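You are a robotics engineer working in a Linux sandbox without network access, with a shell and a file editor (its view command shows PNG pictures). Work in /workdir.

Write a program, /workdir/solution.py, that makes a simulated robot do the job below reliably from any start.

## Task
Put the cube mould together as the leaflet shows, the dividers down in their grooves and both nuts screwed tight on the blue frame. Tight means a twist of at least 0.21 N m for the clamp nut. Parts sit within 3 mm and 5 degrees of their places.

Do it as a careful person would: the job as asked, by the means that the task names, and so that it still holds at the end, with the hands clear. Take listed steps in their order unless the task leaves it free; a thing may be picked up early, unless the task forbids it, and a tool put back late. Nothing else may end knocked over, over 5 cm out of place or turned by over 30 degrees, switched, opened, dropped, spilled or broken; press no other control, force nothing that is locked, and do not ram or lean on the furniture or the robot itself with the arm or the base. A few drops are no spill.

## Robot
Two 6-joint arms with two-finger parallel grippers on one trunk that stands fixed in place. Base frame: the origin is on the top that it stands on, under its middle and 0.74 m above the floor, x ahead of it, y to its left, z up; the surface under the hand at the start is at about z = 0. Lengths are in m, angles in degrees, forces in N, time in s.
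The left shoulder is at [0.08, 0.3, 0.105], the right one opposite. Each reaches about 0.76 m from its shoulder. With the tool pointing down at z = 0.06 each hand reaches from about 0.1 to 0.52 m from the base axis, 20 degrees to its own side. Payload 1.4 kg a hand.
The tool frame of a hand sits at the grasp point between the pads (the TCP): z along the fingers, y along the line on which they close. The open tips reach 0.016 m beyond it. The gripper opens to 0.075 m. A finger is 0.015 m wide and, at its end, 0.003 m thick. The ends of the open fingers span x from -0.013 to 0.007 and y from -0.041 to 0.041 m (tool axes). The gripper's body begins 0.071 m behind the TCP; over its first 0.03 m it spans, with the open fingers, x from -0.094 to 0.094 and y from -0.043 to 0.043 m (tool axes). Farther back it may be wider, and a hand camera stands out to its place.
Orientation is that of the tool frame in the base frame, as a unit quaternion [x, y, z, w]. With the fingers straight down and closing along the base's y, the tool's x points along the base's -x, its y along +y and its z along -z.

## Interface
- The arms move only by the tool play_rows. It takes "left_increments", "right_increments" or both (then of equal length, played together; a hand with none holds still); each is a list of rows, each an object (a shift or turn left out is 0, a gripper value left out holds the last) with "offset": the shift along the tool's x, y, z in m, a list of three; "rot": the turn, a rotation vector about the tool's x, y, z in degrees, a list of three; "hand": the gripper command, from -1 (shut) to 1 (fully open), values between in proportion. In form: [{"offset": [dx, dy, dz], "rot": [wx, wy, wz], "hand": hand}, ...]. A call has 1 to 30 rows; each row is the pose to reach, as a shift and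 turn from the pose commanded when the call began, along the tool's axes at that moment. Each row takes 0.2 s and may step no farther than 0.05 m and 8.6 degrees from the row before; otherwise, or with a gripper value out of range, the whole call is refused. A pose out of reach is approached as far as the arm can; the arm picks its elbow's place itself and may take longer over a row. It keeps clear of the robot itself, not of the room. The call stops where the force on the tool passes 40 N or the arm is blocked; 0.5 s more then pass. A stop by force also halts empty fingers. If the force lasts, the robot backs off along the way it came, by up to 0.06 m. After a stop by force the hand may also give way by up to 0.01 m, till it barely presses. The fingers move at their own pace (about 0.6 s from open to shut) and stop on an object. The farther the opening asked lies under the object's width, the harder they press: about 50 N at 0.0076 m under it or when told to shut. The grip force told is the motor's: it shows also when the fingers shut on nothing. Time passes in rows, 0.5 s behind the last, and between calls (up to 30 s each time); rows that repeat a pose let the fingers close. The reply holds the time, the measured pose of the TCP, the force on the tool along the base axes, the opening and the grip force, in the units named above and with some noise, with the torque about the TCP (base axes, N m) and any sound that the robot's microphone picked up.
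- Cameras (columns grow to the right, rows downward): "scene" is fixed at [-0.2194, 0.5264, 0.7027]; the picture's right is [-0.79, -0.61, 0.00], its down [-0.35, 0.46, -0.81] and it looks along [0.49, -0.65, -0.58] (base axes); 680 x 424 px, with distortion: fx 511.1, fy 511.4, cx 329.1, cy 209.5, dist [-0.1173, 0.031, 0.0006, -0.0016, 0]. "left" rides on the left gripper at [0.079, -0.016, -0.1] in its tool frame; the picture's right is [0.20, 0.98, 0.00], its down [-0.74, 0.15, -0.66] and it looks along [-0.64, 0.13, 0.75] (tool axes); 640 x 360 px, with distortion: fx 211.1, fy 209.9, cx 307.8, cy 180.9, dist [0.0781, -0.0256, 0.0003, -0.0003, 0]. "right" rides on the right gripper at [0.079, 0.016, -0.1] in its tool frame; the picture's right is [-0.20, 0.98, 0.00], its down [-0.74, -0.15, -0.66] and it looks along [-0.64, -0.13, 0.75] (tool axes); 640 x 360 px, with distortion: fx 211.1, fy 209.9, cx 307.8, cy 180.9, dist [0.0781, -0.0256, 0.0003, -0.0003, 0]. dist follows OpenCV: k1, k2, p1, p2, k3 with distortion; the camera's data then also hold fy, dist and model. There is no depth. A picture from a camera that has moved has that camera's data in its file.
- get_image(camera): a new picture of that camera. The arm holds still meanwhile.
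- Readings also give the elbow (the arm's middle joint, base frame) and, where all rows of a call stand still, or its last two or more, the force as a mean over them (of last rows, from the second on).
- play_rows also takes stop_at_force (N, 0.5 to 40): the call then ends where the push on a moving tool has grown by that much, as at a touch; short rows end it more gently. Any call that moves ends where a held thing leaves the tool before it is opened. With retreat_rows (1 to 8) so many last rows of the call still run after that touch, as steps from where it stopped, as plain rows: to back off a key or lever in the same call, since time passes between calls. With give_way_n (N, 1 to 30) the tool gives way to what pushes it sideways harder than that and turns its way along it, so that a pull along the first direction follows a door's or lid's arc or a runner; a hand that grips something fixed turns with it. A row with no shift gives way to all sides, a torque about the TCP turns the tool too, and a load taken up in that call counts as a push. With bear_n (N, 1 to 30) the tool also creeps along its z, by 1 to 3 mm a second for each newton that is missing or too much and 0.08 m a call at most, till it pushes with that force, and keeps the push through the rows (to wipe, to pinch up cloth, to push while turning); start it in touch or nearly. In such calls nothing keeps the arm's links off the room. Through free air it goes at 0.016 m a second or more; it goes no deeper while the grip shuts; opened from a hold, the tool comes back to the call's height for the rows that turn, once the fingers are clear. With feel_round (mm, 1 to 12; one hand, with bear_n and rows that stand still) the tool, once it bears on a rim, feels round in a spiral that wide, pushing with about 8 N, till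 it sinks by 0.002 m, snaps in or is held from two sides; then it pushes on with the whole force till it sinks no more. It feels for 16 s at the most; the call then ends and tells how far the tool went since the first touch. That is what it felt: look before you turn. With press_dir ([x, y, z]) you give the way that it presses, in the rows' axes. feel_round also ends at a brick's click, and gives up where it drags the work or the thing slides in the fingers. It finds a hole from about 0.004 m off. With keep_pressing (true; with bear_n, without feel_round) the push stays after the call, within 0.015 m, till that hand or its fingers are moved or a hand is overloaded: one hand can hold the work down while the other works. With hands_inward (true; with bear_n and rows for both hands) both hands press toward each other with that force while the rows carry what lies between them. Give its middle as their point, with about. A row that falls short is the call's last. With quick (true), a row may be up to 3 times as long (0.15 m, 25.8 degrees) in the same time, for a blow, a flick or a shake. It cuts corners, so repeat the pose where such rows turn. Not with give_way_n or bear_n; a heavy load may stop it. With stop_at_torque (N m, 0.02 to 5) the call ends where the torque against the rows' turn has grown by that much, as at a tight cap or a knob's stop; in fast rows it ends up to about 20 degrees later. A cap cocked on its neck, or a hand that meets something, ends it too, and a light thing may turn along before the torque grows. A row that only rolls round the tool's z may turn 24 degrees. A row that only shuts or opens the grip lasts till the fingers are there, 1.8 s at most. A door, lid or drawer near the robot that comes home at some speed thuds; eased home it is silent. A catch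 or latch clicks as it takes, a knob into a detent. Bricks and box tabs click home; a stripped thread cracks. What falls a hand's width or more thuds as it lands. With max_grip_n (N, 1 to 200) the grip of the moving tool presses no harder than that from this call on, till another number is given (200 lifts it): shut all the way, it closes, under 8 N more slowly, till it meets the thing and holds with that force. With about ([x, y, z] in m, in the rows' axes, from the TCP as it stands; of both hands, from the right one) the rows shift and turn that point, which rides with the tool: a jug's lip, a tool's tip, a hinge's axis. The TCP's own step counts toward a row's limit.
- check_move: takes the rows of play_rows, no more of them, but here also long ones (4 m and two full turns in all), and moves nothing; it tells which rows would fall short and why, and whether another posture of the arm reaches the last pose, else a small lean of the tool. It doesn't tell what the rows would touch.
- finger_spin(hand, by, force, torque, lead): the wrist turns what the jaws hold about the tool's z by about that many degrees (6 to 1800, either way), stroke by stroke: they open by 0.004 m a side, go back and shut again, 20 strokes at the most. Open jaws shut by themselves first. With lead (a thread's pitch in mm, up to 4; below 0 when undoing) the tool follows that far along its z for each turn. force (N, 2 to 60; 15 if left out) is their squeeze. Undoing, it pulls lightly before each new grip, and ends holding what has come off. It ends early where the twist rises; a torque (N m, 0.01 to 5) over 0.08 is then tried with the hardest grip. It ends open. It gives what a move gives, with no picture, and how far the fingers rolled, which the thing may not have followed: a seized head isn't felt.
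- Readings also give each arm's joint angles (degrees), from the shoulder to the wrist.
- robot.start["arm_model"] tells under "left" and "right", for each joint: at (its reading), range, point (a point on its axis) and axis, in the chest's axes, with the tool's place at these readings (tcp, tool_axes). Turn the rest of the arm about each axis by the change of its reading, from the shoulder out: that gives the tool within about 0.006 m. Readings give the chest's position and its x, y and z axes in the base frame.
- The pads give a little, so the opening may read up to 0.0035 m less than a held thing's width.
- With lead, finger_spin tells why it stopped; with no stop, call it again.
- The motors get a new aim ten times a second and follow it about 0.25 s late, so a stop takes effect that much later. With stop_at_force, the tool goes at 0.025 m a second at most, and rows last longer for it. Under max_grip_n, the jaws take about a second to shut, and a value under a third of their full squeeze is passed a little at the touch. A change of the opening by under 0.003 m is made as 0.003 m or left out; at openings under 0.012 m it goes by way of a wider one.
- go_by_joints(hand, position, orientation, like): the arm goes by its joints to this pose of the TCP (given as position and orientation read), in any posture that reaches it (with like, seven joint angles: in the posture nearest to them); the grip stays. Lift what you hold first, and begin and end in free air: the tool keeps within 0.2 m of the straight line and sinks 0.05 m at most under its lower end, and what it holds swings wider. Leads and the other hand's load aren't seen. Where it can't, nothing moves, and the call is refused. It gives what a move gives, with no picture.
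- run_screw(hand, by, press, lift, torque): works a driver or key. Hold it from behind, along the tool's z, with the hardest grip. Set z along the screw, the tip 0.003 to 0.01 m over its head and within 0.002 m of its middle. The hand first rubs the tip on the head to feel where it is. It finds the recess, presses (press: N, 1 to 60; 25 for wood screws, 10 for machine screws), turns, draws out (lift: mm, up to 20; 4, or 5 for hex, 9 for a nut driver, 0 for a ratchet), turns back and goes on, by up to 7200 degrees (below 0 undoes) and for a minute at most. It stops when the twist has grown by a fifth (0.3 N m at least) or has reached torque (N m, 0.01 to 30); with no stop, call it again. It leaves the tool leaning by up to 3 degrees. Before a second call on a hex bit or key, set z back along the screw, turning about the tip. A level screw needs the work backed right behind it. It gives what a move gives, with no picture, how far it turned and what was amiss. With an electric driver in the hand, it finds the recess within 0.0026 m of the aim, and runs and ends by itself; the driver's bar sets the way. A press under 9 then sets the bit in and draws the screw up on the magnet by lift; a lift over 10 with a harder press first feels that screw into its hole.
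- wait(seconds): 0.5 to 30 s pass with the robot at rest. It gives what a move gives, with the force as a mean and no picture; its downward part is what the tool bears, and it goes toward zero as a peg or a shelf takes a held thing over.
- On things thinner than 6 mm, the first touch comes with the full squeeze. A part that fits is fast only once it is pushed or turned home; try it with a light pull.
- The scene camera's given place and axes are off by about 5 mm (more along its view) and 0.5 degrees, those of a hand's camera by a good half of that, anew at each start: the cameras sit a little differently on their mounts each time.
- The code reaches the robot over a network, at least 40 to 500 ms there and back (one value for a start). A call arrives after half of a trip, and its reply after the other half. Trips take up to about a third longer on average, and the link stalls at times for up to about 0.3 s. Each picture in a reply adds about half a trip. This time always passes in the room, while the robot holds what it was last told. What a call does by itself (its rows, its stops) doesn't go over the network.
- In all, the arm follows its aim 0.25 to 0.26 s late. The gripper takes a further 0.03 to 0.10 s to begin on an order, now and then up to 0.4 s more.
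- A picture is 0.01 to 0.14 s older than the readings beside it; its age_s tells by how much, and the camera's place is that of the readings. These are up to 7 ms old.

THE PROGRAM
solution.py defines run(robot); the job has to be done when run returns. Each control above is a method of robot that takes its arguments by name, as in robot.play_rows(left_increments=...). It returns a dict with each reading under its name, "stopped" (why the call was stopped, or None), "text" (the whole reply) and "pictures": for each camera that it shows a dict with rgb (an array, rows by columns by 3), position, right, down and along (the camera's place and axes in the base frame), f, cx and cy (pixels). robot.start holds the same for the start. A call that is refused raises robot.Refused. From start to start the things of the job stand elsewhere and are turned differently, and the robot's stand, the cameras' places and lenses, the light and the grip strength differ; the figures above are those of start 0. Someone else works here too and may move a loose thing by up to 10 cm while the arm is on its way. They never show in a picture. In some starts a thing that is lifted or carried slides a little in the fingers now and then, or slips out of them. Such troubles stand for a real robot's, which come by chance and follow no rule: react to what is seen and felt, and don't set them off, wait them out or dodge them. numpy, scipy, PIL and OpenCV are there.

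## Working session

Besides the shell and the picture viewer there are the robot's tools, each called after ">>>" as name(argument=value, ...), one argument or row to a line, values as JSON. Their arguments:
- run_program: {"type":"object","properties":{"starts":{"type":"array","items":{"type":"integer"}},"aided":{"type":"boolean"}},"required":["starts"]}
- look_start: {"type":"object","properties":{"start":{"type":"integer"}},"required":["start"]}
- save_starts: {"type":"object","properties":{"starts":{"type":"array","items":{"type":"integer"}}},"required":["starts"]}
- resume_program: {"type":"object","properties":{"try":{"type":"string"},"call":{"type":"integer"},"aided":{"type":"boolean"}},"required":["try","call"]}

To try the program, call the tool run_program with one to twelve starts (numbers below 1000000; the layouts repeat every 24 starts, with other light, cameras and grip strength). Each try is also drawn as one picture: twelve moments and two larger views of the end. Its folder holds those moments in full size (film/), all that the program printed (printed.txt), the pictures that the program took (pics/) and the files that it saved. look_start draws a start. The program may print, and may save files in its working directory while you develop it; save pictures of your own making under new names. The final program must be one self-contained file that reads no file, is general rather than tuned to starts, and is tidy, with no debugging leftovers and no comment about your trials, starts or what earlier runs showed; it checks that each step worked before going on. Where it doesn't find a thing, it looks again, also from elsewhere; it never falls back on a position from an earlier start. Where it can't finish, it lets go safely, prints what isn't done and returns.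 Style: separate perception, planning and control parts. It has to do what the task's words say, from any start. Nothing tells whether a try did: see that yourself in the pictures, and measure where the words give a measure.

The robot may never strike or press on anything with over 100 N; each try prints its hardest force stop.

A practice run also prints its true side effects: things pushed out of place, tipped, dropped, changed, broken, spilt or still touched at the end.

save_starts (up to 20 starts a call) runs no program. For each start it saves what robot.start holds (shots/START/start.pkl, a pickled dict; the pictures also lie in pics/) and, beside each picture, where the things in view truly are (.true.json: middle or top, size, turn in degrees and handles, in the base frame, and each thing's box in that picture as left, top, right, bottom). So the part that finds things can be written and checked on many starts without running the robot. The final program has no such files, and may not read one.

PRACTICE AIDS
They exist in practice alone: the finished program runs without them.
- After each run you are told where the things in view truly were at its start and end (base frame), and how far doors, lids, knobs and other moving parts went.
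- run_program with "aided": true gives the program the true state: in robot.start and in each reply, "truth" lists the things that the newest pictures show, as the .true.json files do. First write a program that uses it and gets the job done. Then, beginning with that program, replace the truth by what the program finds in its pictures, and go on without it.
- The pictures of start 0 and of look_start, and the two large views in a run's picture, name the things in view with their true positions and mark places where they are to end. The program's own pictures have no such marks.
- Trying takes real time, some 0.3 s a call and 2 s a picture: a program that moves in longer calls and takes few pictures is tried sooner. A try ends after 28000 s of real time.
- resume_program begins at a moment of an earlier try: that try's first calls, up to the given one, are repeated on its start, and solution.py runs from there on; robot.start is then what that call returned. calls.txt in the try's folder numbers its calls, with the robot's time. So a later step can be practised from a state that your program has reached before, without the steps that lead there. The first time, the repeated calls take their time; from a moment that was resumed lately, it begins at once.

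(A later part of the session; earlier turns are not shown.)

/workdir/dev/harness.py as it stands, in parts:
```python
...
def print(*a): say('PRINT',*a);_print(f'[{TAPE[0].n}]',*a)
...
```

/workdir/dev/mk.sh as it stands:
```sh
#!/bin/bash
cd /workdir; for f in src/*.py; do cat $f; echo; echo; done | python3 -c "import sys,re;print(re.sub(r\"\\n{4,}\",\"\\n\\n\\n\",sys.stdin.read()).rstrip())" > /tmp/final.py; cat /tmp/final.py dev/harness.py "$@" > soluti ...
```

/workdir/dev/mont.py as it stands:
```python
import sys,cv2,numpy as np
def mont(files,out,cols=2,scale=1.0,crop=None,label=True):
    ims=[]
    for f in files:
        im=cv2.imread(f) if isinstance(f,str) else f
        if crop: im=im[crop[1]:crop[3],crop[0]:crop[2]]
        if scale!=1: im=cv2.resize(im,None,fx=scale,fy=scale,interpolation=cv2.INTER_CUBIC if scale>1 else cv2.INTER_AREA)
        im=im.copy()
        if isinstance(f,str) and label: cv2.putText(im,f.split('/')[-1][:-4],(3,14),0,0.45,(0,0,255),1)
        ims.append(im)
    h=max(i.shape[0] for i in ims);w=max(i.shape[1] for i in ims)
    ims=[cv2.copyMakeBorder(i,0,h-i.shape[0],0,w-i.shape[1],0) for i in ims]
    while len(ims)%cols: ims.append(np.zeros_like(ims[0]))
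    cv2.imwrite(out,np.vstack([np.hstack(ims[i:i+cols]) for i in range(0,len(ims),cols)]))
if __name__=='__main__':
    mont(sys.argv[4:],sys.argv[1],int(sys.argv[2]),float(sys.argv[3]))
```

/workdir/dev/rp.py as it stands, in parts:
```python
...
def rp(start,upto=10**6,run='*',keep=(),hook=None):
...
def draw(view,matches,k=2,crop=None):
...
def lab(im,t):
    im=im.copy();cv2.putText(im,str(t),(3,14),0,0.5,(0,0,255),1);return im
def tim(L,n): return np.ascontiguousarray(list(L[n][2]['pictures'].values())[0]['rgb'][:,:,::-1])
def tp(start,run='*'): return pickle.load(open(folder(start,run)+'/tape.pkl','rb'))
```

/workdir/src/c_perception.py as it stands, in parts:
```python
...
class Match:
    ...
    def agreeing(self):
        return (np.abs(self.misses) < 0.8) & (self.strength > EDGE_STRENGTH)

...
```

```bash
cd /workdir; dev/mk.sh; wc -l solution.py; cat /tmp/l.sh; cat dev/S.py; cat dev/mock.py; cat dev/rp.py
```

```text
2263 solution.py
#!/bin/bash
d=$(ls -d /workdir/runs/${RUN:-*}_start$1 | tail -1)
awk -F'[][]' -v a=$2 -v b=$3 '$2>=a && $2<=b' $d/log.txt | sed -E 's/check_base/cb/;s/divider/d/g;s/wall/w/g;s/ (d|w|nut|base|frame):0\/0//g;s/ +/ /g;s/\[ /[/g' | cut -c1-${W:-170}
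import sys,pickle,time,json,glob,os
sys.path.insert(0,'/workdir/dev')
from build import source
open('/tmp/S_src.py','w').write(source())
exec(compile(source(),'/tmp/S_src.py','exec'))
from mont import mont
np.set_printoptions(precision=4,suppress=True,linewidth=170)
def pics(run,tag=None,side=None):
    return [e for e in pickle.load(open(f'/workdir/runs/{run}/log.pkl','rb')) if e[0]=='pic' and (tag is None or e[2]==tag) and (side is None or e[1]==side)]
def lab(im,t):
    im=im.copy();cv2.putText(im,str(t),(3,14),0,0.5,(0,0,255),1);return im
def draw(view,matches,k=2,crop=None,w=None):
    im=(np.clip(view.colours*(190,158,108)/255,0,1)**0.8*255).astype(np.uint8)[:,:,::-1]
    im=cv2.resize(im,None,fx=k,fy=k,interpolation=cv2.INTER_CUBIC);allp=[]
    for m in matches:
        if not len(m.edges): continue
        px=m.found-m.normals*np.where(np.isfinite(m.misses),m.misses,0)[:,None]
        for p,ok in zip(px,m.agreeing):
            if np.abs(p).max()<2000: cv2.circle(im,(int(((p[0]+.5)*k-.5)*16),int(((p[1]+.5)*k-.5)*16)),10,(0,255,0) if ok else (0,0,255),-1,cv2.LINE_AA,4)
        allp.append(px)
    if crop is not None:
        if len(crop)==2:
            c=np.median(allp[0],0) if allp else view.size/2
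            x0=int(np.clip(c[0]-crop[0]/2,0,view.size[0]-crop[0]));y0=int(np.clip(c[1]-crop[1]/2,0,view.size[1]-crop[1]));crop=(x0,y0,x0+crop[0],y0+crop[1])
        im=im[int(crop[1]*k):int(crop[3]*k),int(crop[0]*k):int(crop[2]*k)]
    return im
KINDS={'mould base':'BASE','grooved wall':'WALL','mould divider':'DIVIDER','filling frame':'FRAME','clamp nut':'NUT','divider holder':'HOLDER','leaflet':'LEAFLET'}
def truth_things(w,truth,sig=(1,0.5)):
    out={}
    for t in truth:
        sh=globals().get(KINDS[t['name']])
        if sh is None: continue
        th=w.put(w.add(sh),None,flat_pose(t['centre'][0],t['centre'][1],t['yaw']*DEG,t['foot_top_z'][0]),resting(*sig))
        out.setdefault(sh.name,[]).append(th)
    return out
def truth_all(i):
    out=[]
    for f in sorted(glob.glob(f'/workdir/shots/{i}/pics/*.true.json')):
        for t in json.load(open(f))['things']:
            if not any(u['name']==t['name'] and np.allclose(u['centre'],t['centre'],atol=2e-3) for u in out): out.append(t)
    return out
def layout(i):
    d=pickle.load(open(f'/workdir/shots/{i}/start.pkl','rb'));T=truth_all(i)
    w=World()
    for side in SIDES:
        w.joints[side]=arm_joints(side,pose(DOWN,FOOT[side]+(.338,0,.11)));w.gaps[side]=0.075
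    map_room(w,pickle.load(open('/workdir/dev/tables.pkl','rb'))[i%24])
    for side in SIDES: w.joints[side]=w.parking[side][0]
    th=truth_things(w,[t for t in T if t['name']!='mould divider'])
    th['divider']=[w.put(w.add(DIVIDER),th['holder'][0],flat_pose(x,0,0,SLOT_FLOOR),resting(.5,.5)) for x in SLOTS]
    return w,th,d
def tape(run):
    return pickle.load(open(glob.glob(f'/workdir/runs/{int(run):03d}_*/tape.pkl')[0],'rb'))
def tim(L,n): return np.ascontiguousarray(list(L[n][2]['pictures'].values())[0]['rgb'][:,:,::-1])
def tape2(start,run='*'):
    return pickle.load(open(sorted(glob.glob(f'/workdir/runs/{run}_start{start}/tape.pkl'))[-1],'rb'))
def truth_of(L):
    T=[]
    for e in L:
        if isinstance(e[2],dict):
            for t in e[2].get('truth') or []:
                if not any(u['name']==t['name'] and np.allclose(u['centre'],t['centre'],atol=2e-3) for u in T): T.append(t)
    return T
class Fake: pass
def replay(s,run='*'):
    """yields (world, things, view) for each picture of a calibration tape, with true things"""
    L=tape2(s,run);R=Fake();R.start=L[0][2];w=World();arms={d:Arm(R,w,d) for d in SIDES}
    T=truth_of(L)
    if not any(t['name']=='leaflet' for t in T): T+=[t for t in truth_all(s%24) if t['name']=='leaflet']
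    th=truth_things(w,[t for t in T if t['name']!='mould divider'])
    th['divider']=[w.put(w.add(DIVIDER),th['holder'][0],flat_pose(x,0,0,SLOT_FLOOR),resting(.5,.5)) for x in SLOTS]
    v=w.view('scene',R.start['pictures']['scene']);yield w,th,v,0
    k={d:0 for d in SIDES}
    for n,(name,kw,rep) in enumerate(L):
        if name=='play_rows':
            for a in arms.values(): a.note(rep)
        elif name=='get_image':
            c=kw['camera'];v=w.view(c,rep['pictures'][c])
            if c in SIDES:
                arms[c].skew=v.joints-arm_joints(c,arms[c].measured)
                v.m=w.observe(v,th['base'],35 if k[c]<2 else 12);w.observe_fingers(v);k[c]+=1
            yield w,th,v,n
def fits(run,starts):
    for s in starts:
        yield from pickle.load(open(f'/tmp/fits_{run}_{s}.pkl','rb'))
def rebuild(d):
    w=World();w.listed=[Thing(globals()[t[0].upper()]) for t in d['things']]
    un=lambda k: w.listed[k] if isinstance(k,int) else w.fingers if k=='fingers' else k
    for t,(_,p,l,pv,lost) in zip(w.listed,d['things']): t.parent,t.local,t.pivot,t.lost=un(p),l,pv,lost
    w.slots={un(k):v for k,v in d['slots'].items()};w.error=d['error'].copy();w.covariance=d['cov'].copy();w.joints=dict(d['joints']);w.gaps=dict(d['gaps']);w.wood=dict(d['wood'])
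    v=View(d['camera'],d['pic'],w.wood[d['camera']],w.gaps.get(d['camera']))
    return w,v,[w.listed[i] for i in d['others']],w.listed[1]
def true_pose(d,w,t):
    """the true pose of a thing in the estimate's frame (by way of the base), or None"""
    T=d['truth'] or [];b=next((u for u in T if u['name']=='mould base'),None)
    if b is None: return None
    B=w.pose(w.listed[1]);Bt=flat_pose(*b['centre'][:2],b['yaw']*DEG)
    if np.cos(yaw_of(B)-yaw_of(Bt))<0: Bt=spun(Bt,np.pi)
    c=apply(w.pose(t),t.shape.solids.centre)
    C=[(apply(B@inverse(Bt),u['centre']),u) for u in T if KINDS[u['name']].lower()==t.shape.name]
    return min(C,key=lambda e:np.linalg.norm(e[0]-c)) if C else None
"""kinematic stand-in for the robot, with perfect sight"""
import sys
sys.path.insert(0,'/workdir/dev')
from S import *
class Mock:
    class Refused(Exception): pass
    def __init__(s,i):
        s.start=pickle.load(open(f'/workdir/shots/{i}/start.pkl','rb'));s.start['truth']=truth_all(i)
        s.T={d:pose(Rotation.from_quat(s.start[d+'_orientation']).as_matrix(),s.start[d+'_position']) for d in SIDES};s.gap={d:0.075 for d in SIDES};s.rows=0;s.width=0.016
    def reply(s):
        r={'stopped':None,'text':''}
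        for d in SIDES: r.update({d+'_position':s.T[d][:3,3].tolist(),d+'_orientation':Rotation.from_matrix(s.T[d][:3,:3]).as_quat().tolist(),d+'_ft_force':[0,0,0],d+'_moment':[0,0,.4],d+'_finger_gap':s.gap[d]})
        return r
    def play_rows(s,**kw):
        for d in SIDES:
            T0=s.T[d]
            for row in kw.get(d+'_increments',[]):
                T=T0@pose(turn(np.array(row['rot'])*DEG),row['offset']);a,b=separation(T,s.T[d]);assert a<0.05 and b<8.6*DEG,(a,b/DEG)
                s.T[d]=T;s.rows+=1
                if 'hand' in row: s.gap[d]=(row['hand']+1)/2*0.075 or s.width
        return s.reply()
    def get_image(s,camera):
        p=dict(s.start['pictures'][camera]);p['rgb']=np.zeros_like(p['rgb'])+np.uint8([180,150,105])
        if camera in SIDES:
            C=s.T[camera]@MOUNT[camera];p.update(position=C[:3,3],right=C[:3,0],down=C[:3,1],along=C[:3,2])
        return {'pictures':{camera:p}}
def play(i):
    os.chdir('/tmp');ns={};exec(compile(open('/workdir/solution.py').read(),'/workdir/solution.py','exec'),ns)
    m=Mock(i);T=[t for t in m.start['truth'] if t['name']!='mould divider']
    if not any(t['name']=='leaflet' for t in T): T+=[t for t in truth_of(tape2(i+24)) if t['name']=='leaflet']
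    def fspot(w,v,t,guess=None):
        if guess is None:
            k=next((u for u in T if KINDS[u['name']].lower()==t.shape.name),None)
            if k is None: return False
            T.remove(k);guess=flat_pose(*k['centre'][:2],k['yaw']*DEG)
        w.put(t,None,guess,resting(.5,.3));return True
    def fobs(s,v,things,widest=12):
        s.covariance*=0.02/np.maximum(1e-9,1) if s.covariance.max()>1e-5 else 1
        M=[ns['Match'](t,np.zeros((20,14)),None,None,np.ones(20)) for t in things]
        for x in M: x.misses=np.zeros(20)
        return M
    ns['_spot']=fspot;ns['_obs']=fobs
    tu=ns['Job'].take_up
    def take_up(s,a,t): m.width=ns['HANDLING'][t.thing.shape].width;return tu(s,a,t)
    ns['Job'].take_up=take_up;ns['Tape'].dump=lambda s:0
    print(i,end=': ');ns['run'](m);print('   rows',m.rows,ns['LOG'][-1],flush=True)
if __name__=='__main__':
    for i in sys.argv[1:]: play(int(i))
"""replays a try with the program it ran; keeps the last fit of each picture"""
import sys,pickle,glob,os,io,contextlib
import numpy as np,cv2
sys.path.insert(0,'/workdir/dev')
from mont import mont
class Stop(BaseException): pass
class Rp:
    class Refused(Exception): pass
    def __init__(s,L,upto): s.L,s.n,s.upto,s.start=L,0,upto,L[0][2]
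    def __getattr__(s,name):
        def call(**kw):
            if s.n>=s.upto or s.n+1>=len(s.L): raise Stop()
            s.n+=1;e=s.L[s.n]
            if e[0]!=name: print('DIVERGED',s.n);raise Stop()
            if isinstance(e[2],tuple): raise s.Refused(e[2][1])
            return e[2]
        return call
def folder(start,run='*'): return sorted(glob.glob(f'/workdir/runs/{run}_start{start}'))[-1]
def rp(start,upto=10**6,run='*',keep=(),hook=None):
    d=folder(start,run);L=pickle.load(open(d+'/tape.pkl','rb'));os.chdir('/tmp')
    ns={};exec(compile(open(d+'/solution.py').read(),d+'/solution.py','exec'),ns)
    R=Rp(L,upto);fits={};jobs=[];ns['Tape'].dump=lambda s:0;ns['_print']=lambda *a:0
    ob=ns['World'].observe
    def obs(s,v,things,*a,**k):
        M=ob(s,v,things,*a,**k)
        if R.n in keep: fits.setdefault(R.n,[]).append((v,M))
        return M
    ns['World'].observe=obs
    ini=ns['Job'].__init__
    def init(s,r): jobs.append(s);ini(s,r)
    ns['Job'].__init__=init
    if hook: hook(ns,R)
    try: ns['run'](R)
    except Stop: pass
    return ns,jobs[0],fits,L
def draw(view,matches,k=2,crop=None):
    im=(np.clip(view.colours*(190,158,108)/255,0,1)**0.8*255).astype(np.uint8)[:,:,::-1]
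    im=cv2.resize(im,None,fx=k,fy=k,interpolation=cv2.INTER_CUBIC);allp=[]
    for m in matches:
        if not len(m.edges): continue
        px=m.found-m.normals*np.where(np.isfinite(m.misses),m.misses,0)[:,None]
        for p,ok in zip(px,m.agreeing):
            if np.abs(p).max()<2000: cv2.circle(im,(int(((p[0]+.5)*k-.5)*16),int(((p[1]+.5)*k-.5)*16)),12,(0,255,0) if ok else (0,0,255),-1,cv2.LINE_AA,4)
        allp.append(px)
    if crop is not None:
        if len(crop)==2:
            c=np.median(allp[0],0) if allp else view.size/2
            x0=int(np.clip(c[0]-crop[0]/2,0,view.size[0]-crop[0]));y0=int(np.clip(c[1]-crop[1]/2,0,view.size[1]-crop[1]));crop=(x0,y0,x0+crop[0],y0+crop[1])
        im=im[int(crop[1]*k):int(crop[3]*k),int(crop[0]*k):int(crop[2]*k)]
    return np.ascontiguousarray(im)
def lab(im,t):
    im=im.copy();cv2.putText(im,str(t),(3,14),0,0.5,(0,0,255),1);return im
def tim(L,n): return np.ascontiguousarray(list(L[n][2]['pictures'].values())[0]['rgb'][:,:,::-1])
def tp(start,run='*'): return pickle.load(open(folder(start,run)+'/tape.pkl','rb'))
```

>>> run_program(
  starts=[84,85,86,87,88,89,90,91,92,93,94,98],
  aided=true,
)

```text
start 84: the program ran to its end; ended at 1306 s after 582 calls; force stops 0; side effects: none; picture: runs/022_start84/film.png
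truly, at the start (base frame, m): mould base middle [0.292, -0.292, 0.047], turned 145.0 degrees; grooved wall middle [0.437, 0.154, 0.025], turned 25.0 degrees; grooved wall middle [0.127, -0.005, 0.025], turned -90.0 degrees; mould divider middle [0.193, -0.473, 0.035], turned -80.0 degrees; mould divider middle [0.201, -0.516, 0.035], turned -80.0 degrees; mould divider middle [0.208, -0.559, 0.035], turned -80.0 degrees; mould divider middle [0.216, -0.603, 0.035], turned -80.0 degrees; filling frame middle [0.348, -0.646, 0.006], turned -104.0 degrees; clamp nut middle [0.335, -0.069, 0.008], turned -19.0 degrees; clamp nut middle [0.101, -0.174, 0.008], turned 20.0 degrees; leaflet middle [0.598, -0.192, 0.133], turned -93.0 degrees; divider holder middle [0.205, -0.538, 0.011], turned -80.0 degrees
truly, at the end (base frame, m): mould base middle [0.292, -0.292, 0.047], turned 145.0 degrees; grooved wall middle [0.311, -0.265, 0.037], turned -35.0 degrees; grooved wall middle [0.273, -0.32, 0.037], turned 145.0 degrees; mould divider middle [0.361, -0.341, 0.037], turned -35.0 degrees; mould divider middle [0.315, -0.308, 0.037], turned -35.0 degrees; mould divider middle [0.269, -0.276, 0.037], turned -35.0 degrees; filling frame middle [0.291, -0.292, 0.068], turned -35.0 degrees; clamp nut middle [0.39, -0.362, 0.082], turned -79.0 degrees; clamp nut middle [0.194, -0.223, 0.082], turned -34.0 degrees; divider holder middle [0.205, -0.538, 0.011], turned -80.0 degrees
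[582] The mould is assembled.

start 85: the program ran to its end; ended at 1268 s after 581 calls; force stops 0; side effects: none; picture: runs/022_start85/film.png
truly, at the start (base frame, m): mould base middle [0.336, -0.172, 0.047], turned -49.0 degrees; grooved wall middle [0.173, 0.064, 0.025], turned 144.0 degrees; grooved wall middle [0.182, -0.181, 0.025], turned 141.0 degrees; mould divider middle [0.397, -0.432, 0.035], turned -51.0 degrees; mould divider middle [0.425, -0.466, 0.035], turned -51.0 degrees; mould divider middle [0.452, -0.501, 0.035], turned -51.0 degrees; mould divider middle [0.48, -0.535, 0.035], turned -51.0 degrees; filling frame middle [0.642, -0.377, 0.006], turned 14.0 degrees; clamp nut middle [0.388, -0.037, 0.008], turned -75.0 degrees; clamp nut middle [0.517, -0.172, 0.008], turned -2.0 degrees; leaflet middle [0.533, 0.038, 0.133], turned -45.0 degrees; divider holder middle [0.438, -0.483, 0.011], turned -51.0 degrees
truly, at the end (base frame, m): mould base middle [0.336, -0.172, 0.047], turned -49.0 degrees; grooved wall middle [0.361, -0.151, 0.037], turned -49.0 degrees; grooved wall middle [0.311, -0.194, 0.037], turned 131.0 degrees; mould divider middle [0.281, -0.109, 0.037], turned -49.0 degrees; mould divider middle [0.354, -0.194, 0.037], turned -49.0 degrees; mould divider middle [0.317, -0.152, 0.037], turned -49.0 degrees; filling frame middle [0.336, -0.172, 0.068], turned -49.0 degrees; clamp nut middle [0.257, -0.082, 0.082], turned -106.0 degrees; clamp nut middle [0.415, -0.263, 0.082], turned -115.0 degrees; divider holder middle [0.438, -0.483, 0.011], turned -51.0 degrees
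[286] Trouble: the nut was not gripped
[289] Trouble: the nut is not where it was
[581] The mould is assembled.

start 86: the program ran to its end; ended at 1546 s after 659 calls; force stops 0; side effects: none; picture: runs/022_start86/film.png
truly, at the start (base frame, m): mould base middle [0.339, -0.03, 0.047], turned -90.0 degrees; grooved wall middle [0.423, 0.313, 0.025], turned -127.0 degrees; grooved wall middle [0.138, -0.036, 0.025], turned 88.0 degrees; mould divider middle [0.241, -0.238, 0.035], turned -87.0 degrees; mould divider middle [0.244, -0.282, 0.035], turned -87.0 degrees; mould divider middle [0.246, -0.326, 0.035], turned -87.0 degrees; mould divider middle [0.248, -0.37, 0.035], turned -87.0 degrees; filling frame middle [0.498, -0.428, 0.006], turned -31.0 degrees; clamp nut middle [0.326, 0.176, 0.008], turned 15.0 degrees; clamp nut middle [0.377, -0.229, 0.008], turned 151.0 degrees; divider holder middle [0.245, -0.304, 0.011], turned -87.0 degrees; leaflet middle [0.588, -0.057, 0.133], turned -90.0 degrees
truly, at the end (base frame, m): mould base middle [0.339, -0.029, 0.047], turned -90.0 degrees; grooved wall middle [0.373, -0.03, 0.037], turned -90.0 degrees; grooved wall middle [0.306, -0.029, 0.037], turned 90.0 degrees; mould divider middle [0.339, -0.001, 0.037], turned -90.0 degrees; mould divider middle [0.34, -0.058, 0.037], turned -90.0 degrees; mould divider middle [0.339, -0.114, 0.037], turned -90.0 degrees; mould divider middle [0.339, 0.054, 0.037], turned -90.0 degrees; filling frame middle [0.34, -0.029, 0.068], turned 90.0 degrees; clamp nut middle [0.34, 0.091, 0.082], turned -176.0 degrees; clamp nut middle [0.339, -0.149, 0.082], turned -130.0 degrees; divider holder middle [0.245, -0.304, 0.011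], turned -87.0 degrees
[184] Trouble: the holder is not where it was
[313] Trouble: the nut is not where it was
[659] The mould is assembled.

start 87: the program ran to its end; ended at 1458 s after 632 calls; force stops 0; side effects: none; picture: runs/022_start87/film.png
truly, at the start (base frame, m): mould base middle [0.348, -0.046, 0.047], turned 71.0 degrees; grooved wall middle [0.378, 0.343, 0.025], turned -173.0 degrees; grooved wall middle [0.05, 0.098, 0.025], turned -172.0 degrees; mould divider middle [0.246, -0.265, 0.035], turned -89.0 degrees; mould divider middle [0.247, -0.309, 0.035], turned -89.0 degrees; mould divider middle [0.248, -0.353, 0.035], turned -89.0 degrees; mould divider middle [0.249, -0.397, 0.035], turned -89.0 degrees; filling frame middle [0.386, -0.367, 0.006], turned 93.0 degrees; clamp nut middle [0.462, 0.202, 0.008], turned 171.0 degrees; clamp nut middle [0.192, -0.173, 0.008], turned -149.0 degrees; divider holder middle [0.247, -0.331, 0.011], turned -89.0 degrees; leaflet middle [0.592, -0.046, 0.133], turned -90.0 degrees
truly, at the end (base frame, m): mould base middle [0.348, -0.046, 0.047], turned 71.0 degrees; grooved wall middle [0.317, -0.035, 0.037], turned 71.0 degrees; grooved wall middle [0.38, -0.057, 0.037], turned -109.0 degrees; mould divider middle [0.358, -0.02, 0.037], turned -109.0 degrees; mould divider middle [0.321, -0.125, 0.037], turned -109.0 degrees; mould divider middle [0.339, -0.072, 0.037], turned -109.0 degrees; mould divider middle [0.376, 0.034, 0.037], turned -109.0 degrees; filling frame middle [0.349, -0.046, 0.068], turned 71.0 degrees; clamp nut middle [0.388, 0.067, 0.082], turned 58.0 degrees; clamp nut middle [0.309, -0.159, 0.082], turned -169.0 degrees; divider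 holder middle [0.247, -0.33, 0.011], turned -89.0 degrees
[79] Trouble: the left arm was stopped: stopped in row 6 (left hand): the held thing left the tool; the commanded pose is now the measured one
[97] Trouble: the left arm was stopped: stopped in row 6 (left hand): the held thing left the tool; the commanded pose is now the measured one
[200] Trouble: the holder is not where it was
[320] Trouble: the nut is not where it was
[632] The mould is assembled.

start 88: the program ran to its end; ended at 1396 s after 612 calls; force stops 0; side effects: none; picture: runs/022_start88/film.png
truly, at the start (base frame, m): mould base middle [0.29, -0.07, 0.047], turned 81.0 degrees; grooved wall middle [0.132, -0.029, 0.025], turned 119.0 degrees; grooved wall middle [0.218, 0.337, 0.025], turned 121.0 degrees; mould divider middle [0.319, -0.297, 0.035], turned -119.0 degrees; mould divider middle [0.297, -0.336, 0.035], turned -119.0 degrees; mould divider middle [0.276, -0.374, 0.035], turned -119.0 degrees; mould divider middle [0.254, -0.413, 0.035], turned -119.0 degrees; filling frame middle [0.441, -0.281, 0.006], turned -87.0 degrees; clamp nut middle [0.371, 0.185, 0.008], turned -24.0 degrees; clamp nut middle [0.292, 0.139, 0.008], turned -118.0 degrees; divider holder middle [0.286, -0.355, 0.011], turned -119.0 degrees; leaflet middle [0.604, -0.05, 0.133], turned -90.0 degrees
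truly, at the end (base frame, m): mould base middle [0.29, -0.07, 0.047], turned 81.0 degrees; grooved wall middle [0.257, -0.064, 0.037], turned 81.0 degrees; grooved wall middle [0.322, -0.076, 0.037], turned -99.0 degrees; mould divider middle [0.303, 0.013, 0.037], turned -100.0 degrees; mould divider middle [0.294, -0.042, 0.037], turned -100.0 degrees; mould divider middle [0.285, -0.097, 0.037], turned -100.0 degrees; filling frame middle [0.29, -0.07, 0.068], turned -100.0 degrees; clamp nut middle [0.309, 0.048, 0.082], turned 141.0 degrees; clamp nut middle [0.27, -0.188, 0.082], turned -148.0 degrees; divider holder middle [0.286, -0.355, 0.011], turned -119.0 degrees
[73] Trouble: the left arm was stopped: stopped in row 2 (left hand): the held thing left the tool; the commanded pose is now the measured one
[279] Trouble: the left arm was stopped: stopped in row 5 (left hand): the held thing left the tool; the commanded pose is now the measured one
[612] The mould is assembled.

start 89: the program ran to its end; ended at 1340 s after 591 calls; force stops 0; side effects: none; picture: runs/022_start89/film.png
truly, at the start (base frame, m): mould base middle [0.241, -0.12, 0.047], turned 161.0 degrees; grooved wall middle [0.388, 0.213, 0.025], turned 70.0 degrees; grooved wall middle [0.215, 0.289, 0.025], turned 103.0 degrees; mould divider middle [0.237, -0.269, 0.035], turned -99.0 degrees; mould divider middle [0.23, -0.313, 0.035], turned -99.0 degrees; mould divider middle [0.223, -0.356, 0.035], turned -99.0 degrees; mould divider middle [0.216, -0.4, 0.035], turned -99.0 degrees; filling frame middle [0.461, -0.39, 0.006], turned 174.0 degrees; clamp nut middle [0.353, 0.047, 0.008], turned -42.0 degrees; clamp nut middle [0.23, 0.074,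 0.008], turned 164.0 degrees; divider holder middle [0.226, -0.335, 0.011], turned -99.0 degrees; leaflet middle [0.557, -0.074, 0.133], turned -91.0 degrees
truly, at the end (base frame, m): mould base middle [0.241, -0.12, 0.047], turned 161.0 degrees; grooved wall middle [0.252, -0.088, 0.037], turned -19.0 degrees; grooved wall middle [0.23, -0.151, 0.037], turned 161.0 degrees; mould divider middle [0.268, -0.128, 0.037], turned -20.0 degrees; mould divider middle [0.215, -0.11, 0.037], turned -19.0 degrees; mould divider middle [0.321, -0.146, 0.037], turned -20.0 degrees; filling frame middle [0.241, -0.119, 0.068], turned 161.0 degrees; clamp nut middle [0.128, -0.081, 0.082], turned 69.0 degrees; clamp nut middle [0.355, -0.159, 0.082], turned 137.0 degrees; divider holder middle [0.226, -0.334, 0.011], turned -99.0 degrees
[45] Trouble: the left arm was stopped: stopped in row 6 (left hand): the held thing left the tool; the commanded pose is now the measured one
[591] The mould is assembled.

start 90: the program ran to its end; ended at 1450 s after 578 calls; force stops 0; side effects: none; picture: runs/022_start90/film.png
truly, at the start (base frame, m): mould base middle [0.28, -0.089, 0.047], turned -105.0 degrees; grooved wall middle [0.147, 0.126, 0.025], turned -172.0 degrees; grooved wall middle [0.455, 0.188, 0.025], turned -2.0 degrees; mould divider middle [0.194, -0.363, 0.035], turned -107.0 degrees; mould divider middle [0.181, -0.405, 0.035], turned -107.0 degrees; mould divider middle [0.169, -0.447, 0.035], turned -107.0 degrees; mould divider middle [0.156, -0.49, 0.035], turned -107.0 degrees; filling frame middle [0.404, -0.47, 0.006], turned -21.0 degrees; clamp nut middle [0.408, -0.228, 0.008], turned 21.0 degrees; clamp nut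 middle [0.415, 0.108, 0.008], turned 127.0 degrees; divider holder middle [0.175, -0.426, 0.011], turned -107.0 degrees
truly, at the end (base frame, m): mould base middle [0.28, -0.089, 0.047], turned -105.0 degrees; grooved wall middle [0.248, -0.081, 0.037], turned 75.0 degrees; grooved wall middle [0.312, -0.098, 0.037], turned -105.0 degrees; mould divider middle [0.288, -0.062, 0.037], turned 75.0 degrees; mould divider middle [0.302, -0.008, 0.037], turned 75.0 degrees; mould divider middle [0.272, -0.116, 0.037], turned -106.0 degrees; filling frame middle [0.28, -0.089, 0.068], turned 74.0 degrees; clamp nut middle [0.248, -0.205, 0.082], turned 5.0 degrees; clamp nut middle [0.312, 0.027, 0.082], turned -137.0 degrees; divider holder middle [0.175, -0.426, 0.011], turned -107.0 degrees
[578] The mould is assembled.

start 91: the program ran to its end; ended at 1407 s after 621 calls; force stops 0; side effects: none; picture: runs/022_start91/film.png
truly, at the start (base frame, m): mould base middle [0.281, -0.268, 0.047], turned -160.0 degrees; grooved wall middle [0.383, 0.139, 0.025], turned -98.0 degrees; grooved wall middle [0.189, 0.023, 0.025], turned -97.0 degrees; mould divider middle [0.231, -0.449, 0.035], turned -117.0 degrees; mould divider middle [0.211, -0.488, 0.035], turned -117.0 degrees; mould divider middle [0.19, -0.527, 0.035], turned -117.0 degrees; mould divider middle [0.17, -0.566, 0.035], turned -117.0 degrees; filling frame middle [0.394, -0.562, 0.006], turned -109.0 degrees; clamp nut middle [0.351, -0.056, 0.008], turned -129.0 degrees; clamp nut middle [0.467, -0.294, 0.008], turned -154.0 degrees; divider holder middle [0.201, -0.508, 0.011], turned -117.0 degrees
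truly, at the end (base frame, m): mould base middle [0.281, -0.268, 0.047], turned -160.0 degrees; grooved wall middle [0.27, -0.237, 0.037], turned 20.0 degrees; grooved wall middle [0.292, -0.299, 0.037], turned -160.0 degrees; mould divider middle [0.36, -0.239, 0.037], turned -161.0 degrees; mould divider middle [0.307, -0.258, 0.037], turned -160.0 degrees; mould divider middle [0.255, -0.277, 0.037], turned -161.0 degrees; filling frame middle [0.281, -0.268, 0.068], turned 20.0 degrees; clamp nut middle [0.394, -0.228, 0.082], turned 89.0 degrees; clamp nut middle [0.168, -0.309, 0.082], turned 38.0 degrees; divider holder middle [0.201, -0.508, 0.011], turned -118.0 degrees
[621] The mould is assembled.

start 92: the program ran to its end; ended at 1239 s after 572 calls; force stops 0; side effects: none; picture: runs/022_start92/film.png
truly, at the start (base frame, m): mould base middle [0.183, -0.035, 0.047], turned -90.0 degrees; grooved wall middle [0.38, 0.22, 0.025], turned -84.0 degrees; grooved wall middle [0.23, 0.23, 0.025], turned 18.0 degrees; mould divider middle [0.242, -0.25, 0.035], turned -96.0 degrees; mould divider middle [0.237, -0.293, 0.035], turned -96.0 degrees; mould divider middle [0.233, -0.337, 0.035], turned -96.0 degrees; filling frame middle [0.354, -0.223, 0.006], turned -87.0 degrees; clamp nut middle [0.339, 0.038, 0.008], turned 18.0 degrees; clamp nut middle [0.465, 0.318, 0.008], turned -126.0 degrees; divider holder middle [0.235, -0.315, 0.011], turned -96.0 degrees; leaflet middle [0.548, 0.016, 0.133], turned -92.0 degrees
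truly, at the end (base frame, m): mould base middle [0.183, -0.035, 0.047], turned -90.0 degrees; grooved wall middle [0.15, -0.035, 0.037], turned 90.0 degrees; grooved wall middle [0.216, -0.035, 0.037], turned -90.0 degrees; mould divider middle [0.183, 0.049, 0.037], turned -90.0 degrees; mould divider middle [0.183, -0.007, 0.037], turned -90.0 degrees; mould divider middle [0.183, -0.063, 0.037], turned -90.0 degrees; mould divider middle [0.183, -0.119, 0.037], turned -90.0 degrees; filling frame middle [0.183, -0.034, 0.068], turned 90.0 degrees; clamp nut middle [0.184, -0.155, 0.082], turned -25.0 degrees; clamp nut middle [0.183, 0.085, 0.082], turned 124.0 degrees; divider holder middle [0.235, -0.315, 0.011], turned -96.0 degrees
[572] The mould is assembled.

start 93: the program ran to its end; ended at 429 s after 231 calls; force stops 0; side effects: none; picture: runs/022_start93/film.png
truly, at the start (base frame, m): mould base middle [0.288, -0.202, 0.047], turned -10.0 degrees; grooved wall middle [0.27, 0.242, 0.025], turned 80.0 degrees; grooved wall middle [0.117, 0.008, 0.025], turned -105.0 degrees; mould divider middle [0.235, -0.35, 0.035], turned -85.0 degrees; mould divider middle [0.238, -0.393, 0.035], turned -85.0 degrees; mould divider middle [0.242, -0.437, 0.035], turned -85.0 degrees; mould divider middle [0.245, -0.481, 0.035], turned -85.0 degrees; filling frame middle [0.447, -0.478, 0.006], turned 177.0 degrees; clamp nut middle [0.13, 0.238, 0.008], turned -20.0 degrees; clamp nut middle [0.4, 0.241, 0.008], turned 22.0 degrees; divider holder middle [0.24, -0.415, 0.011], turned -85.0 degrees
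truly, at the end (base frame, m): mould base middle [0.288, -0.202, 0.047], turned -10.0 degrees; grooved wall middle [0.27, 0.242, 0.025], turned 80.0 degrees; grooved wall middle [0.283, -0.235, 0.037], turned 170.0 degrees; mould divider middle [0.235, -0.35, 0.035], turned -85.0 degrees; mould divider middle [0.238, -0.393, 0.035], turned -85.0 degrees; mould divider middle [0.242, -0.437, 0.035], turned -85.0 degrees; mould divider middle [0.245, -0.481, 0.035], turned -85.0 degrees; filling frame middle [0.447, -0.478, 0.006], turned 177.0 degrees; clamp nut middle [0.13, 0.238, 0.008], turned -20.0 degrees; clamp nut middle [0.4, 0.241, 0.008], turned 22.0 degrees; divider holder middle [0.24, -0.415, 0.011], turned -85.0 degrees
[166] Trouble: the wall is not where it was
[175] Trouble: the wall is not where it was
[184] Trouble: the wall is not where it was
[193] Trouble: the wall is not where it was
[202] Trouble: the wall is not where it was
[211] Trouble: the wall is not where it was
[220] Trouble: the wall is not where it was
[229] Trouble: the wall is not where it was
[230] Giving up: the wall is not where it was
[231] Not done: a wall is not in its place; a divider is not in its place; a divider is not in its place; a divider is not in its place; a divider is not in its place; a frame is not in its place; a nut is not in its place; a nut is not in its place

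start 94: the program ran to its end; ended at 1279 s after 586 calls; force stops 0; side effects: none; picture: runs/022_start94/film.png
truly, at the start (base frame, m): mould base middle [0.383, -0.26, 0.047], turned 91.0 degrees; grooved wall middle [0.355, 0.107, 0.025], turned 103.0 degrees; grooved wall middle [0.119, 0.084, 0.025], turned 78.0 degrees; mould divider middle [0.229, -0.388, 0.035], turned -92.0 degrees; mould divider middle [0.228, -0.432, 0.035], turned -92.0 degrees; mould divider middle [0.226, -0.476, 0.035], turned -92.0 degrees; mould divider middle [0.225, -0.52, 0.035], turned -92.0 degrees; filling frame middle [0.533, -0.52, 0.006], turned -157.0 degrees; clamp nut middle [0.274, -0.026, 0.008], turned 74.0 degrees; clamp nut middle [0.172, -0.151, 0.008], turned -121.0 degrees; divider holder middle [0.227, -0.454, 0.011], turned -92.0 degrees; leaflet middle [0.585, -0.107, 0.133], turned -85.0 degrees
truly, at the end (base frame, m): mould base middle [0.383, -0.26, 0.047], turned 91.0 degrees; grooved wall middle [0.416, -0.259, 0.037], turned -89.0 degrees; grooved wall middle [0.35, -0.26, 0.037], turned 91.0 degrees; mould divider middle [0.383, -0.232, 0.037], turned -89.0 degrees; mould divider middle [0.385, -0.343, 0.037], turned -89.0 degrees; mould divider middle [0.384, -0.287, 0.037], turned -89.0 degrees; filling frame middle [0.383, -0.259, 0.068], turned -89.0 degrees; clamp nut middle [0.38, -0.14, 0.082], turned 166.0 degrees; clamp nut middle [0.385, -0.38, 0.082], turned -79.0 degrees; divider holder middle [0.227, -0.454, 0.011], turned -92.0 degrees
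[586] The mould is assembled.

start 98: the program ran to its end; ended at 1633 s after 741 calls; force stops 0; side effects: none; picture: runs/022_start98/film.png
truly, at the start (base frame, m): mould base middle [0.395, 0.221, 0.047], turned 22.0 degrees; grooved wall middle [0.707, 0.228, 0.025], turned 153.0 degrees; grooved wall middle [0.495, 0.543, 0.025], turned -175.0 degrees; mould divider middle [0.219, 0.097, 0.035], turned -132.0 degrees; mould divider middle [0.19, 0.064, 0.035], turned -132.0 degrees; mould divider middle [0.16, 0.031, 0.035], turned -132.0 degrees; mould divider middle [0.131, -0.001, 0.035], turned -132.0 degrees; filling frame middle [0.202, -0.123, 0.006], turned -135.0 degrees; clamp nut middle [0.33, 0.384, 0.008], turned 43.0 degrees; clamp nut middle [0.586, 0.324, 0.008], turned 46.0 degrees; leaflet middle [0.535, -0.027, 0.133], turned -138.0 degrees; divider holder middle [0.175, 0.048, 0.011], turned -132.0 degrees
truly, at the end (base frame, m): mould base middle [0.395, 0.221, 0.047], turned 22.0 degrees; grooved wall middle [0.383, 0.252, 0.037], turned 22.0 degrees; grooved wall middle [0.408, 0.191, 0.037], turned -158.0 degrees; mould divider middle [0.317, 0.19, 0.037], turned -158.0 degrees; mould divider middle [0.474, 0.252, 0.037], turned -158.0 degrees; mould divider middle [0.421, 0.232, 0.037], turned -158.0 degrees; mould divider middle [0.37, 0.211, 0.037], turned -158.0 degrees; filling frame middle [0.394, 0.221, 0.068], turned 22.0 degrees; clamp nut middle [0.284, 0.177, 0.082], turned 57.0 degrees; clamp nut middle [0.507, 0.266, 0.082], turned 124.0 degrees
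[73] Trouble: the wall is not where it was
[83] Trouble: the wall is not where it was
[93] Trouble: the wall is not where it was
[103] Trouble: the wall is not where it was
[113] Trouble: the wall is not where it was
[123] Trouble: the wall is not where it was
[317] Trouble: the left arm was stopped: stopped in row 7 (left hand): the held thing left the tool; the commanded pose is now the measured one
[328] Trouble: the frame is not where it was
[741] The mould is assembled.
```

```bash
cd /workdir; /tmp/l.sh 93 140 196; echo ------; /tmp/l.sh 98 56 96
```

```text
[145] take_up gap 0.0158 sag [-0.06 -0.04 8.69] F [0. 3.4 -4.4] M [-0.04 0.05 -0.02]
[147] cb base:129/129 
[149] load True w:78/84 [-1.5 -0.2 -1.2]
[149] cb base:55/55 
[154] load True w:80/84 [-1.5 -0.2 -1.1]
[154] cb base:54/54 
[156] work_in True depth [3.27 3.62] miss [0.1 -0.1 2.1 -0.4 -0. 0.1] F [0.4 1.4 -2.8]
[157] load True w:80/82 [-1.5 -0.3 -1.3]
[157] cb base:53/53 
[158] work_in True depth [4.36] miss [-0.1 -0.3 2.6 -0.2 0.2 0.1] F [-0.9 -0.6 -2. ]
[159] press_down miss [-0.1 -0.5 0.1 -0.3 0.4 0.1] F [0.9 -0.9 5.4]
[163] cb w:148/150 base:107/107 w:148/150 [-0.2 0.1 -0.1 -0.3 0.7 -0.1]
[163] cb base:107/107 w:147/149 
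[163] put_in w [-0. 0.1 0. -0. 0.2 -0.1]
[163] take_up w left lean 0 at [-3. 0. 37.] cost 0.0 -> table (0.151,-0.057,0.000,19)
[166] spot left w False False 
[166] PRINT Trouble: the w is not where it was
[167] search ['w']
[171] spot scene w (0.279,0.231,0.000,80) 
[171] search []
[173] spot left w (0.269,0.251,-0.000,80) [17.8 13.6 -0. 0. 0. -0.4]
[173] take_up w left lean 0 at [-3. 0. 37.] cost 0.0 -> table (0.151,-0.057,0.000,19)
[175] spot left w False False 
[175] PRINT Trouble: the w is not where it was
[176] search ['w']
[180] spot scene w (0.279,0.231,-0.000,80) 
[180] search []
[182] spot left w (0.264,0.251,0.000,80) [17.2 18.3 0. -0. 0. -0.3]
[182] take_up w left lean 0 at [-3. 0. 37.] cost 0.0 -> table (0.151,-0.057,0.000,19)
[184] spot left w False False 
[184] PRINT Trouble: the w is not where it was
[185] search ['w']
[189] spot scene w (0.279,0.231,-0.000,80) 
[189] search []
[191] spot left w (0.269,0.241,0.000,80) [7.9 11.9 0. 0. 0. -0.6]
[191] take_up w left lean 0 at [-3. 0. 37.] cost 0.0 -> table (0.151,-0.057,0.000,19)
[193] spot left w False False 
[193] PRINT Trouble: the w is not where it was
[194] search ['w']
------
[56] load True w:87/107 [-1.8 3.5 -1.7]
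[56] cb base:100/100 
[60] load True w:91/109 [-1.7 3.6 -1.7]
[60] cb base:93/93 
[64] work_in True depth [4.27 2.27] miss [-2.6 0. 2.2 0.4 0.5 -0.1] F [0.7 -1.4 -3.1]
[65] load True w:92/109 [-1.8 3.6 -1.8]
[65] cb base:90/91 
[66] work_in True depth [4.17] miss [-2.6 0.1 2.8 0.4 0.7 -0.1] F [-0.3 0.1 -3.4]
[67] press_down miss [-2.7 0.4 -0.2 0.6 0.8 -0.4] F [0.6 -0.7 4.5]
[71] cb w:146/153 base:89/89 w:146/153 [0.6 0. -0.6 -0.4 -0.6 0.1]
[71] cb base:89/89 w:144/152 
[71] put_in w [-0.3 -0.2 -0.1 0.1 0.2 0.2]
[71] take_up w left lean 54 at [1.76 -0. 34.57] cost 8.1 -> table (0.353,0.506,0.000,-68)
[73] spot left w False False 
[73] PRINT Trouble: the w is not where it was
[75] search ['w']
[79] spot scene w (0.719,0.236,-0.000,153) 
[79] search []
[81] spot left w (0.714,0.231,-0.000,153) [2.1 6.1 -0. -0. 0. -0. ]
[81] take_up w left lean 54 at [1.76 -0. 34.57] cost 7.3 -> table (0.353,0.506,0.000,-68)
[83] spot left w False False 
[83] PRINT Trouble: the w is not where it was
[85] search ['w']
[89] spot scene w (0.719,0.236,-0.000,153) 
[89] search []
[91] spot left w (0.717,0.233,0.000,153) [0.5 3.3 0. 0. 0. -0.1]
[91] take_up w left lean 54 at [1.76 -0. 34.57] cost 7.3 -> table (0.353,0.506,0.000,-68)
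[93] spot left w False False 
[93] PRINT Trouble: the w is not where it was
[95] search ['w']
```

```bash
cd /workdir; /tmp/l.sh 87 70 104; echo -----; /tmp/l.sh 88 66 84;  echo ----; /tmp/l.sh 88 274 290; echo; /tmp/l.sh 89 40 52; grep -l LEANT runs/022*/log.txt
```

```text
[70] cb w:165/184 base:107/107 w:165/184 [0.4 -0. -0.3 0.1 -0.5 -0.1]
[70] cb base:107/107 w:161/182 
[70] put_in w [-0.2 0. -0. -0. 0.2 -0.1]
[70] take_up w left lean 6 at [2.98 -0. 36.69] cost 0.1 -> base (0.000,0.033,0.012,0)
[73] spot left w (0.369,0.344,-0.000,-173) [1.9 2.6 -0. 0. 0. -0.5]
[79] PRINT Trouble: the left arm was stopped: stopped in row 6 (left hand): the held thing left the tool; the commanded pose is now the measured one
[81] search ['w']
[85] spot scene w (0.365,0.345,-0.000,-173) 
[85] search []
[87] spot left w (0.365,0.343,0.000,-174) [0.3 2.4 0. 0. -0. -0.1]
[87] take_up w left lean 6 at [2.98 -0. 36.69] cost 0.1 -> base (0.000,0.033,0.012,0)
[89] spot left w (0.366,0.344,-0.000,-174) [-0.2 -1.4 -0. 0. 0. -0.1]
[96] take_up gap 0.0159 sag [2.35 0.44 7.82] F [0.2 1.9 -4.2] M [0. -0.01 0. ]
[97] SOUND ['heard: thud']
[97] PRINT Trouble: the left arm was stopped: stopped in row 6 (left hand): the held thing left the tool; the commanded pose is now the measured one
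[98] search ['w']
[104] spot left w (0.288,0.326,0.000,-171) 
[104] spot left w (0.289,0.326,0.000,-171) [-0.3 -0.4 0. 0. -0. -0.1]
[104] search []
[104] take_up w left lean 6 at [2.98 -0. 36.69] cost 0.1 -> base (0.000,0.033,0.012,0)
-----
[73] PRINT Trouble: the left arm was stopped: stopped in row 2 (left hand): the held thing left the tool; the commanded pose is now the measured one
[75] search ['w']
[79] spot scene w (0.123,-0.027,-0.000,119) 
[79] search []
[81] spot right w (0.122,-0.025,0.000,119) [2.4 0.6 0. 0. 0. 0.1]
[81] take_up w left lean 12 at [2.93 -0. 36.38] cost 0.7 -> base (0.000,0.033,0.012,0)
[84] spot left w (0.123,-0.025,-0.000,119) [-0.8 -0.8 -0. 0. 0. -0.3]
----
[279] PRINT Trouble: the left arm was stopped: stopped in row 5 (left hand): the held thing left the tool; the commanded pose is now the measured one
[281] search ['nut']
[285] spot scene nut (0.359,0.192,-0.000,0) 
[285] search []
[287] spot left nut (0.358,0.192,0.000,-0) [-0.8 0.3 0. -0. -0. -0. ]
[287] take_up nut left lean 0 at [-3. 0. 20.] cost 0.0 -> base (0.120,0.000,0.082,0)
[289] spot left nut (0.358,0.193,0.000,0) [-0.9 0.7 -0. 0. 0. 0. ]

[45] PRINT Trouble: the left arm was stopped: stopped in row 6 (left hand): the held thing left the tool; the commanded pose is now the measured one
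[47] search ['w']
```

```bash
cd /workdir; cat /tmp/v.py; python3 - <<'E'
import sys
sys.path.insert(0,'/workdir/dev')
from rp import *
L=tp(93);L2=tp(98)
ims=[lab(tim(L,166),'93/166'),lab(tim(L,173),'93/173'),lab(tim(L2,73),'98/73'),lab(tim(L2,81),'98/81')]
cv2.imwrite('/workdir/pics/m.png',np.vstack([np.hstack(ims[:2]),np.hstack(ims[2:])]))
E
```

```text
import sys;sys.path.insert(0,'/workdir/dev')
from rp import *
st=int(sys.argv[1]);K=[int(a) for a in sys.argv[4:]];k=float(sys.argv[2]);crop=eval(sys.argv[3])
ns,job,fits,L=rp(st,max(K),keep=K,run=os.environ.get('RUN','*'))
ims=[lab(draw(*fits[n][0],k,crop),n) if n in fits else lab(tim(L,n),n) for n in K]
mont(ims,'/workdir/pics/m.png',2 if len(K)>1 else 1)
```

View /workdir/pics/m.png

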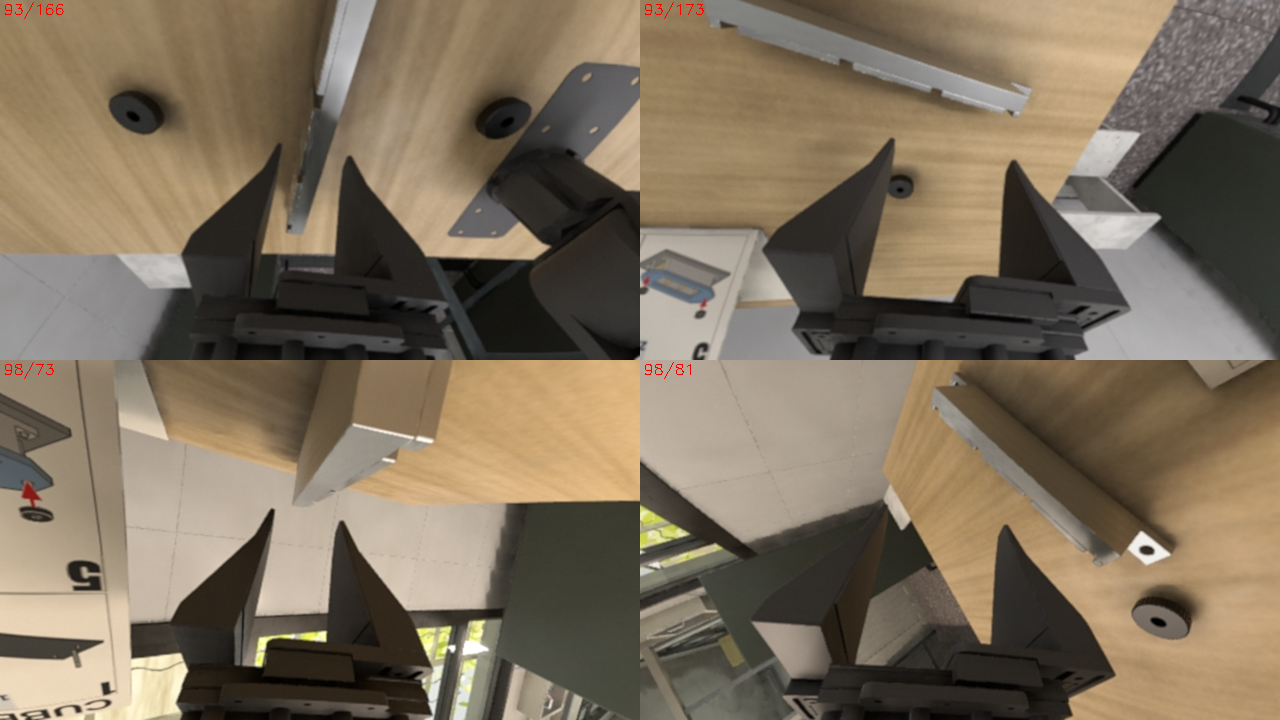

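```bash
cd /workdir; export OMP_NUM_THREADS=1; cat > /tmp/a1.py <<'E'
import sys;sys.path.insert(0,'/workdir/dev')
from rp import *
out=[]
for st,K in ((93,[166,173,193]),(98,[73,81,93])):
    ns,job,fits,L=rp(st,max(K),keep=K)
    for n in K:
        F=fits.get(n,[])
        print(st,n,[(int(M[0].agreeing.sum()),len(M[0].edges)) for v,M in F])
        best=max(F,key=lambda f:f[1][0].agreeing.mean() if len(f[1][0].edges) else 0)
        out.append(lab(draw(*best,1),f'{st}/{n}'))
mont(out,'/workdir/pics/m.png',2)
E
time python3 /tmp/a1.py
```

```text
93 166 [(8, 147), (8, 145), (7, 144), (7, 145), (64, 160), (68, 153), (77, 191), (71, 188)]
93 173 [(159, 225), (144, 225), (132, 212), (140, 213), (147, 232), (144, 233), (21, 247), (24, 245)]
93 193 [(0, 123), (0, 123), (51, 149), (58, 154), (8, 138), (8, 138), (85, 192), (77, 195)]
98 73 [(62, 107), (54, 107)]
98 81 [(210, 253), (176, 251), (143, 251), (145, 254), (160, 251), (171, 250), (212, 255), (175, 251)]
98 93 [(67, 114), (66, 122)]
real	1m21.505s
user	1m20.395s
sys	0m1.412s
```

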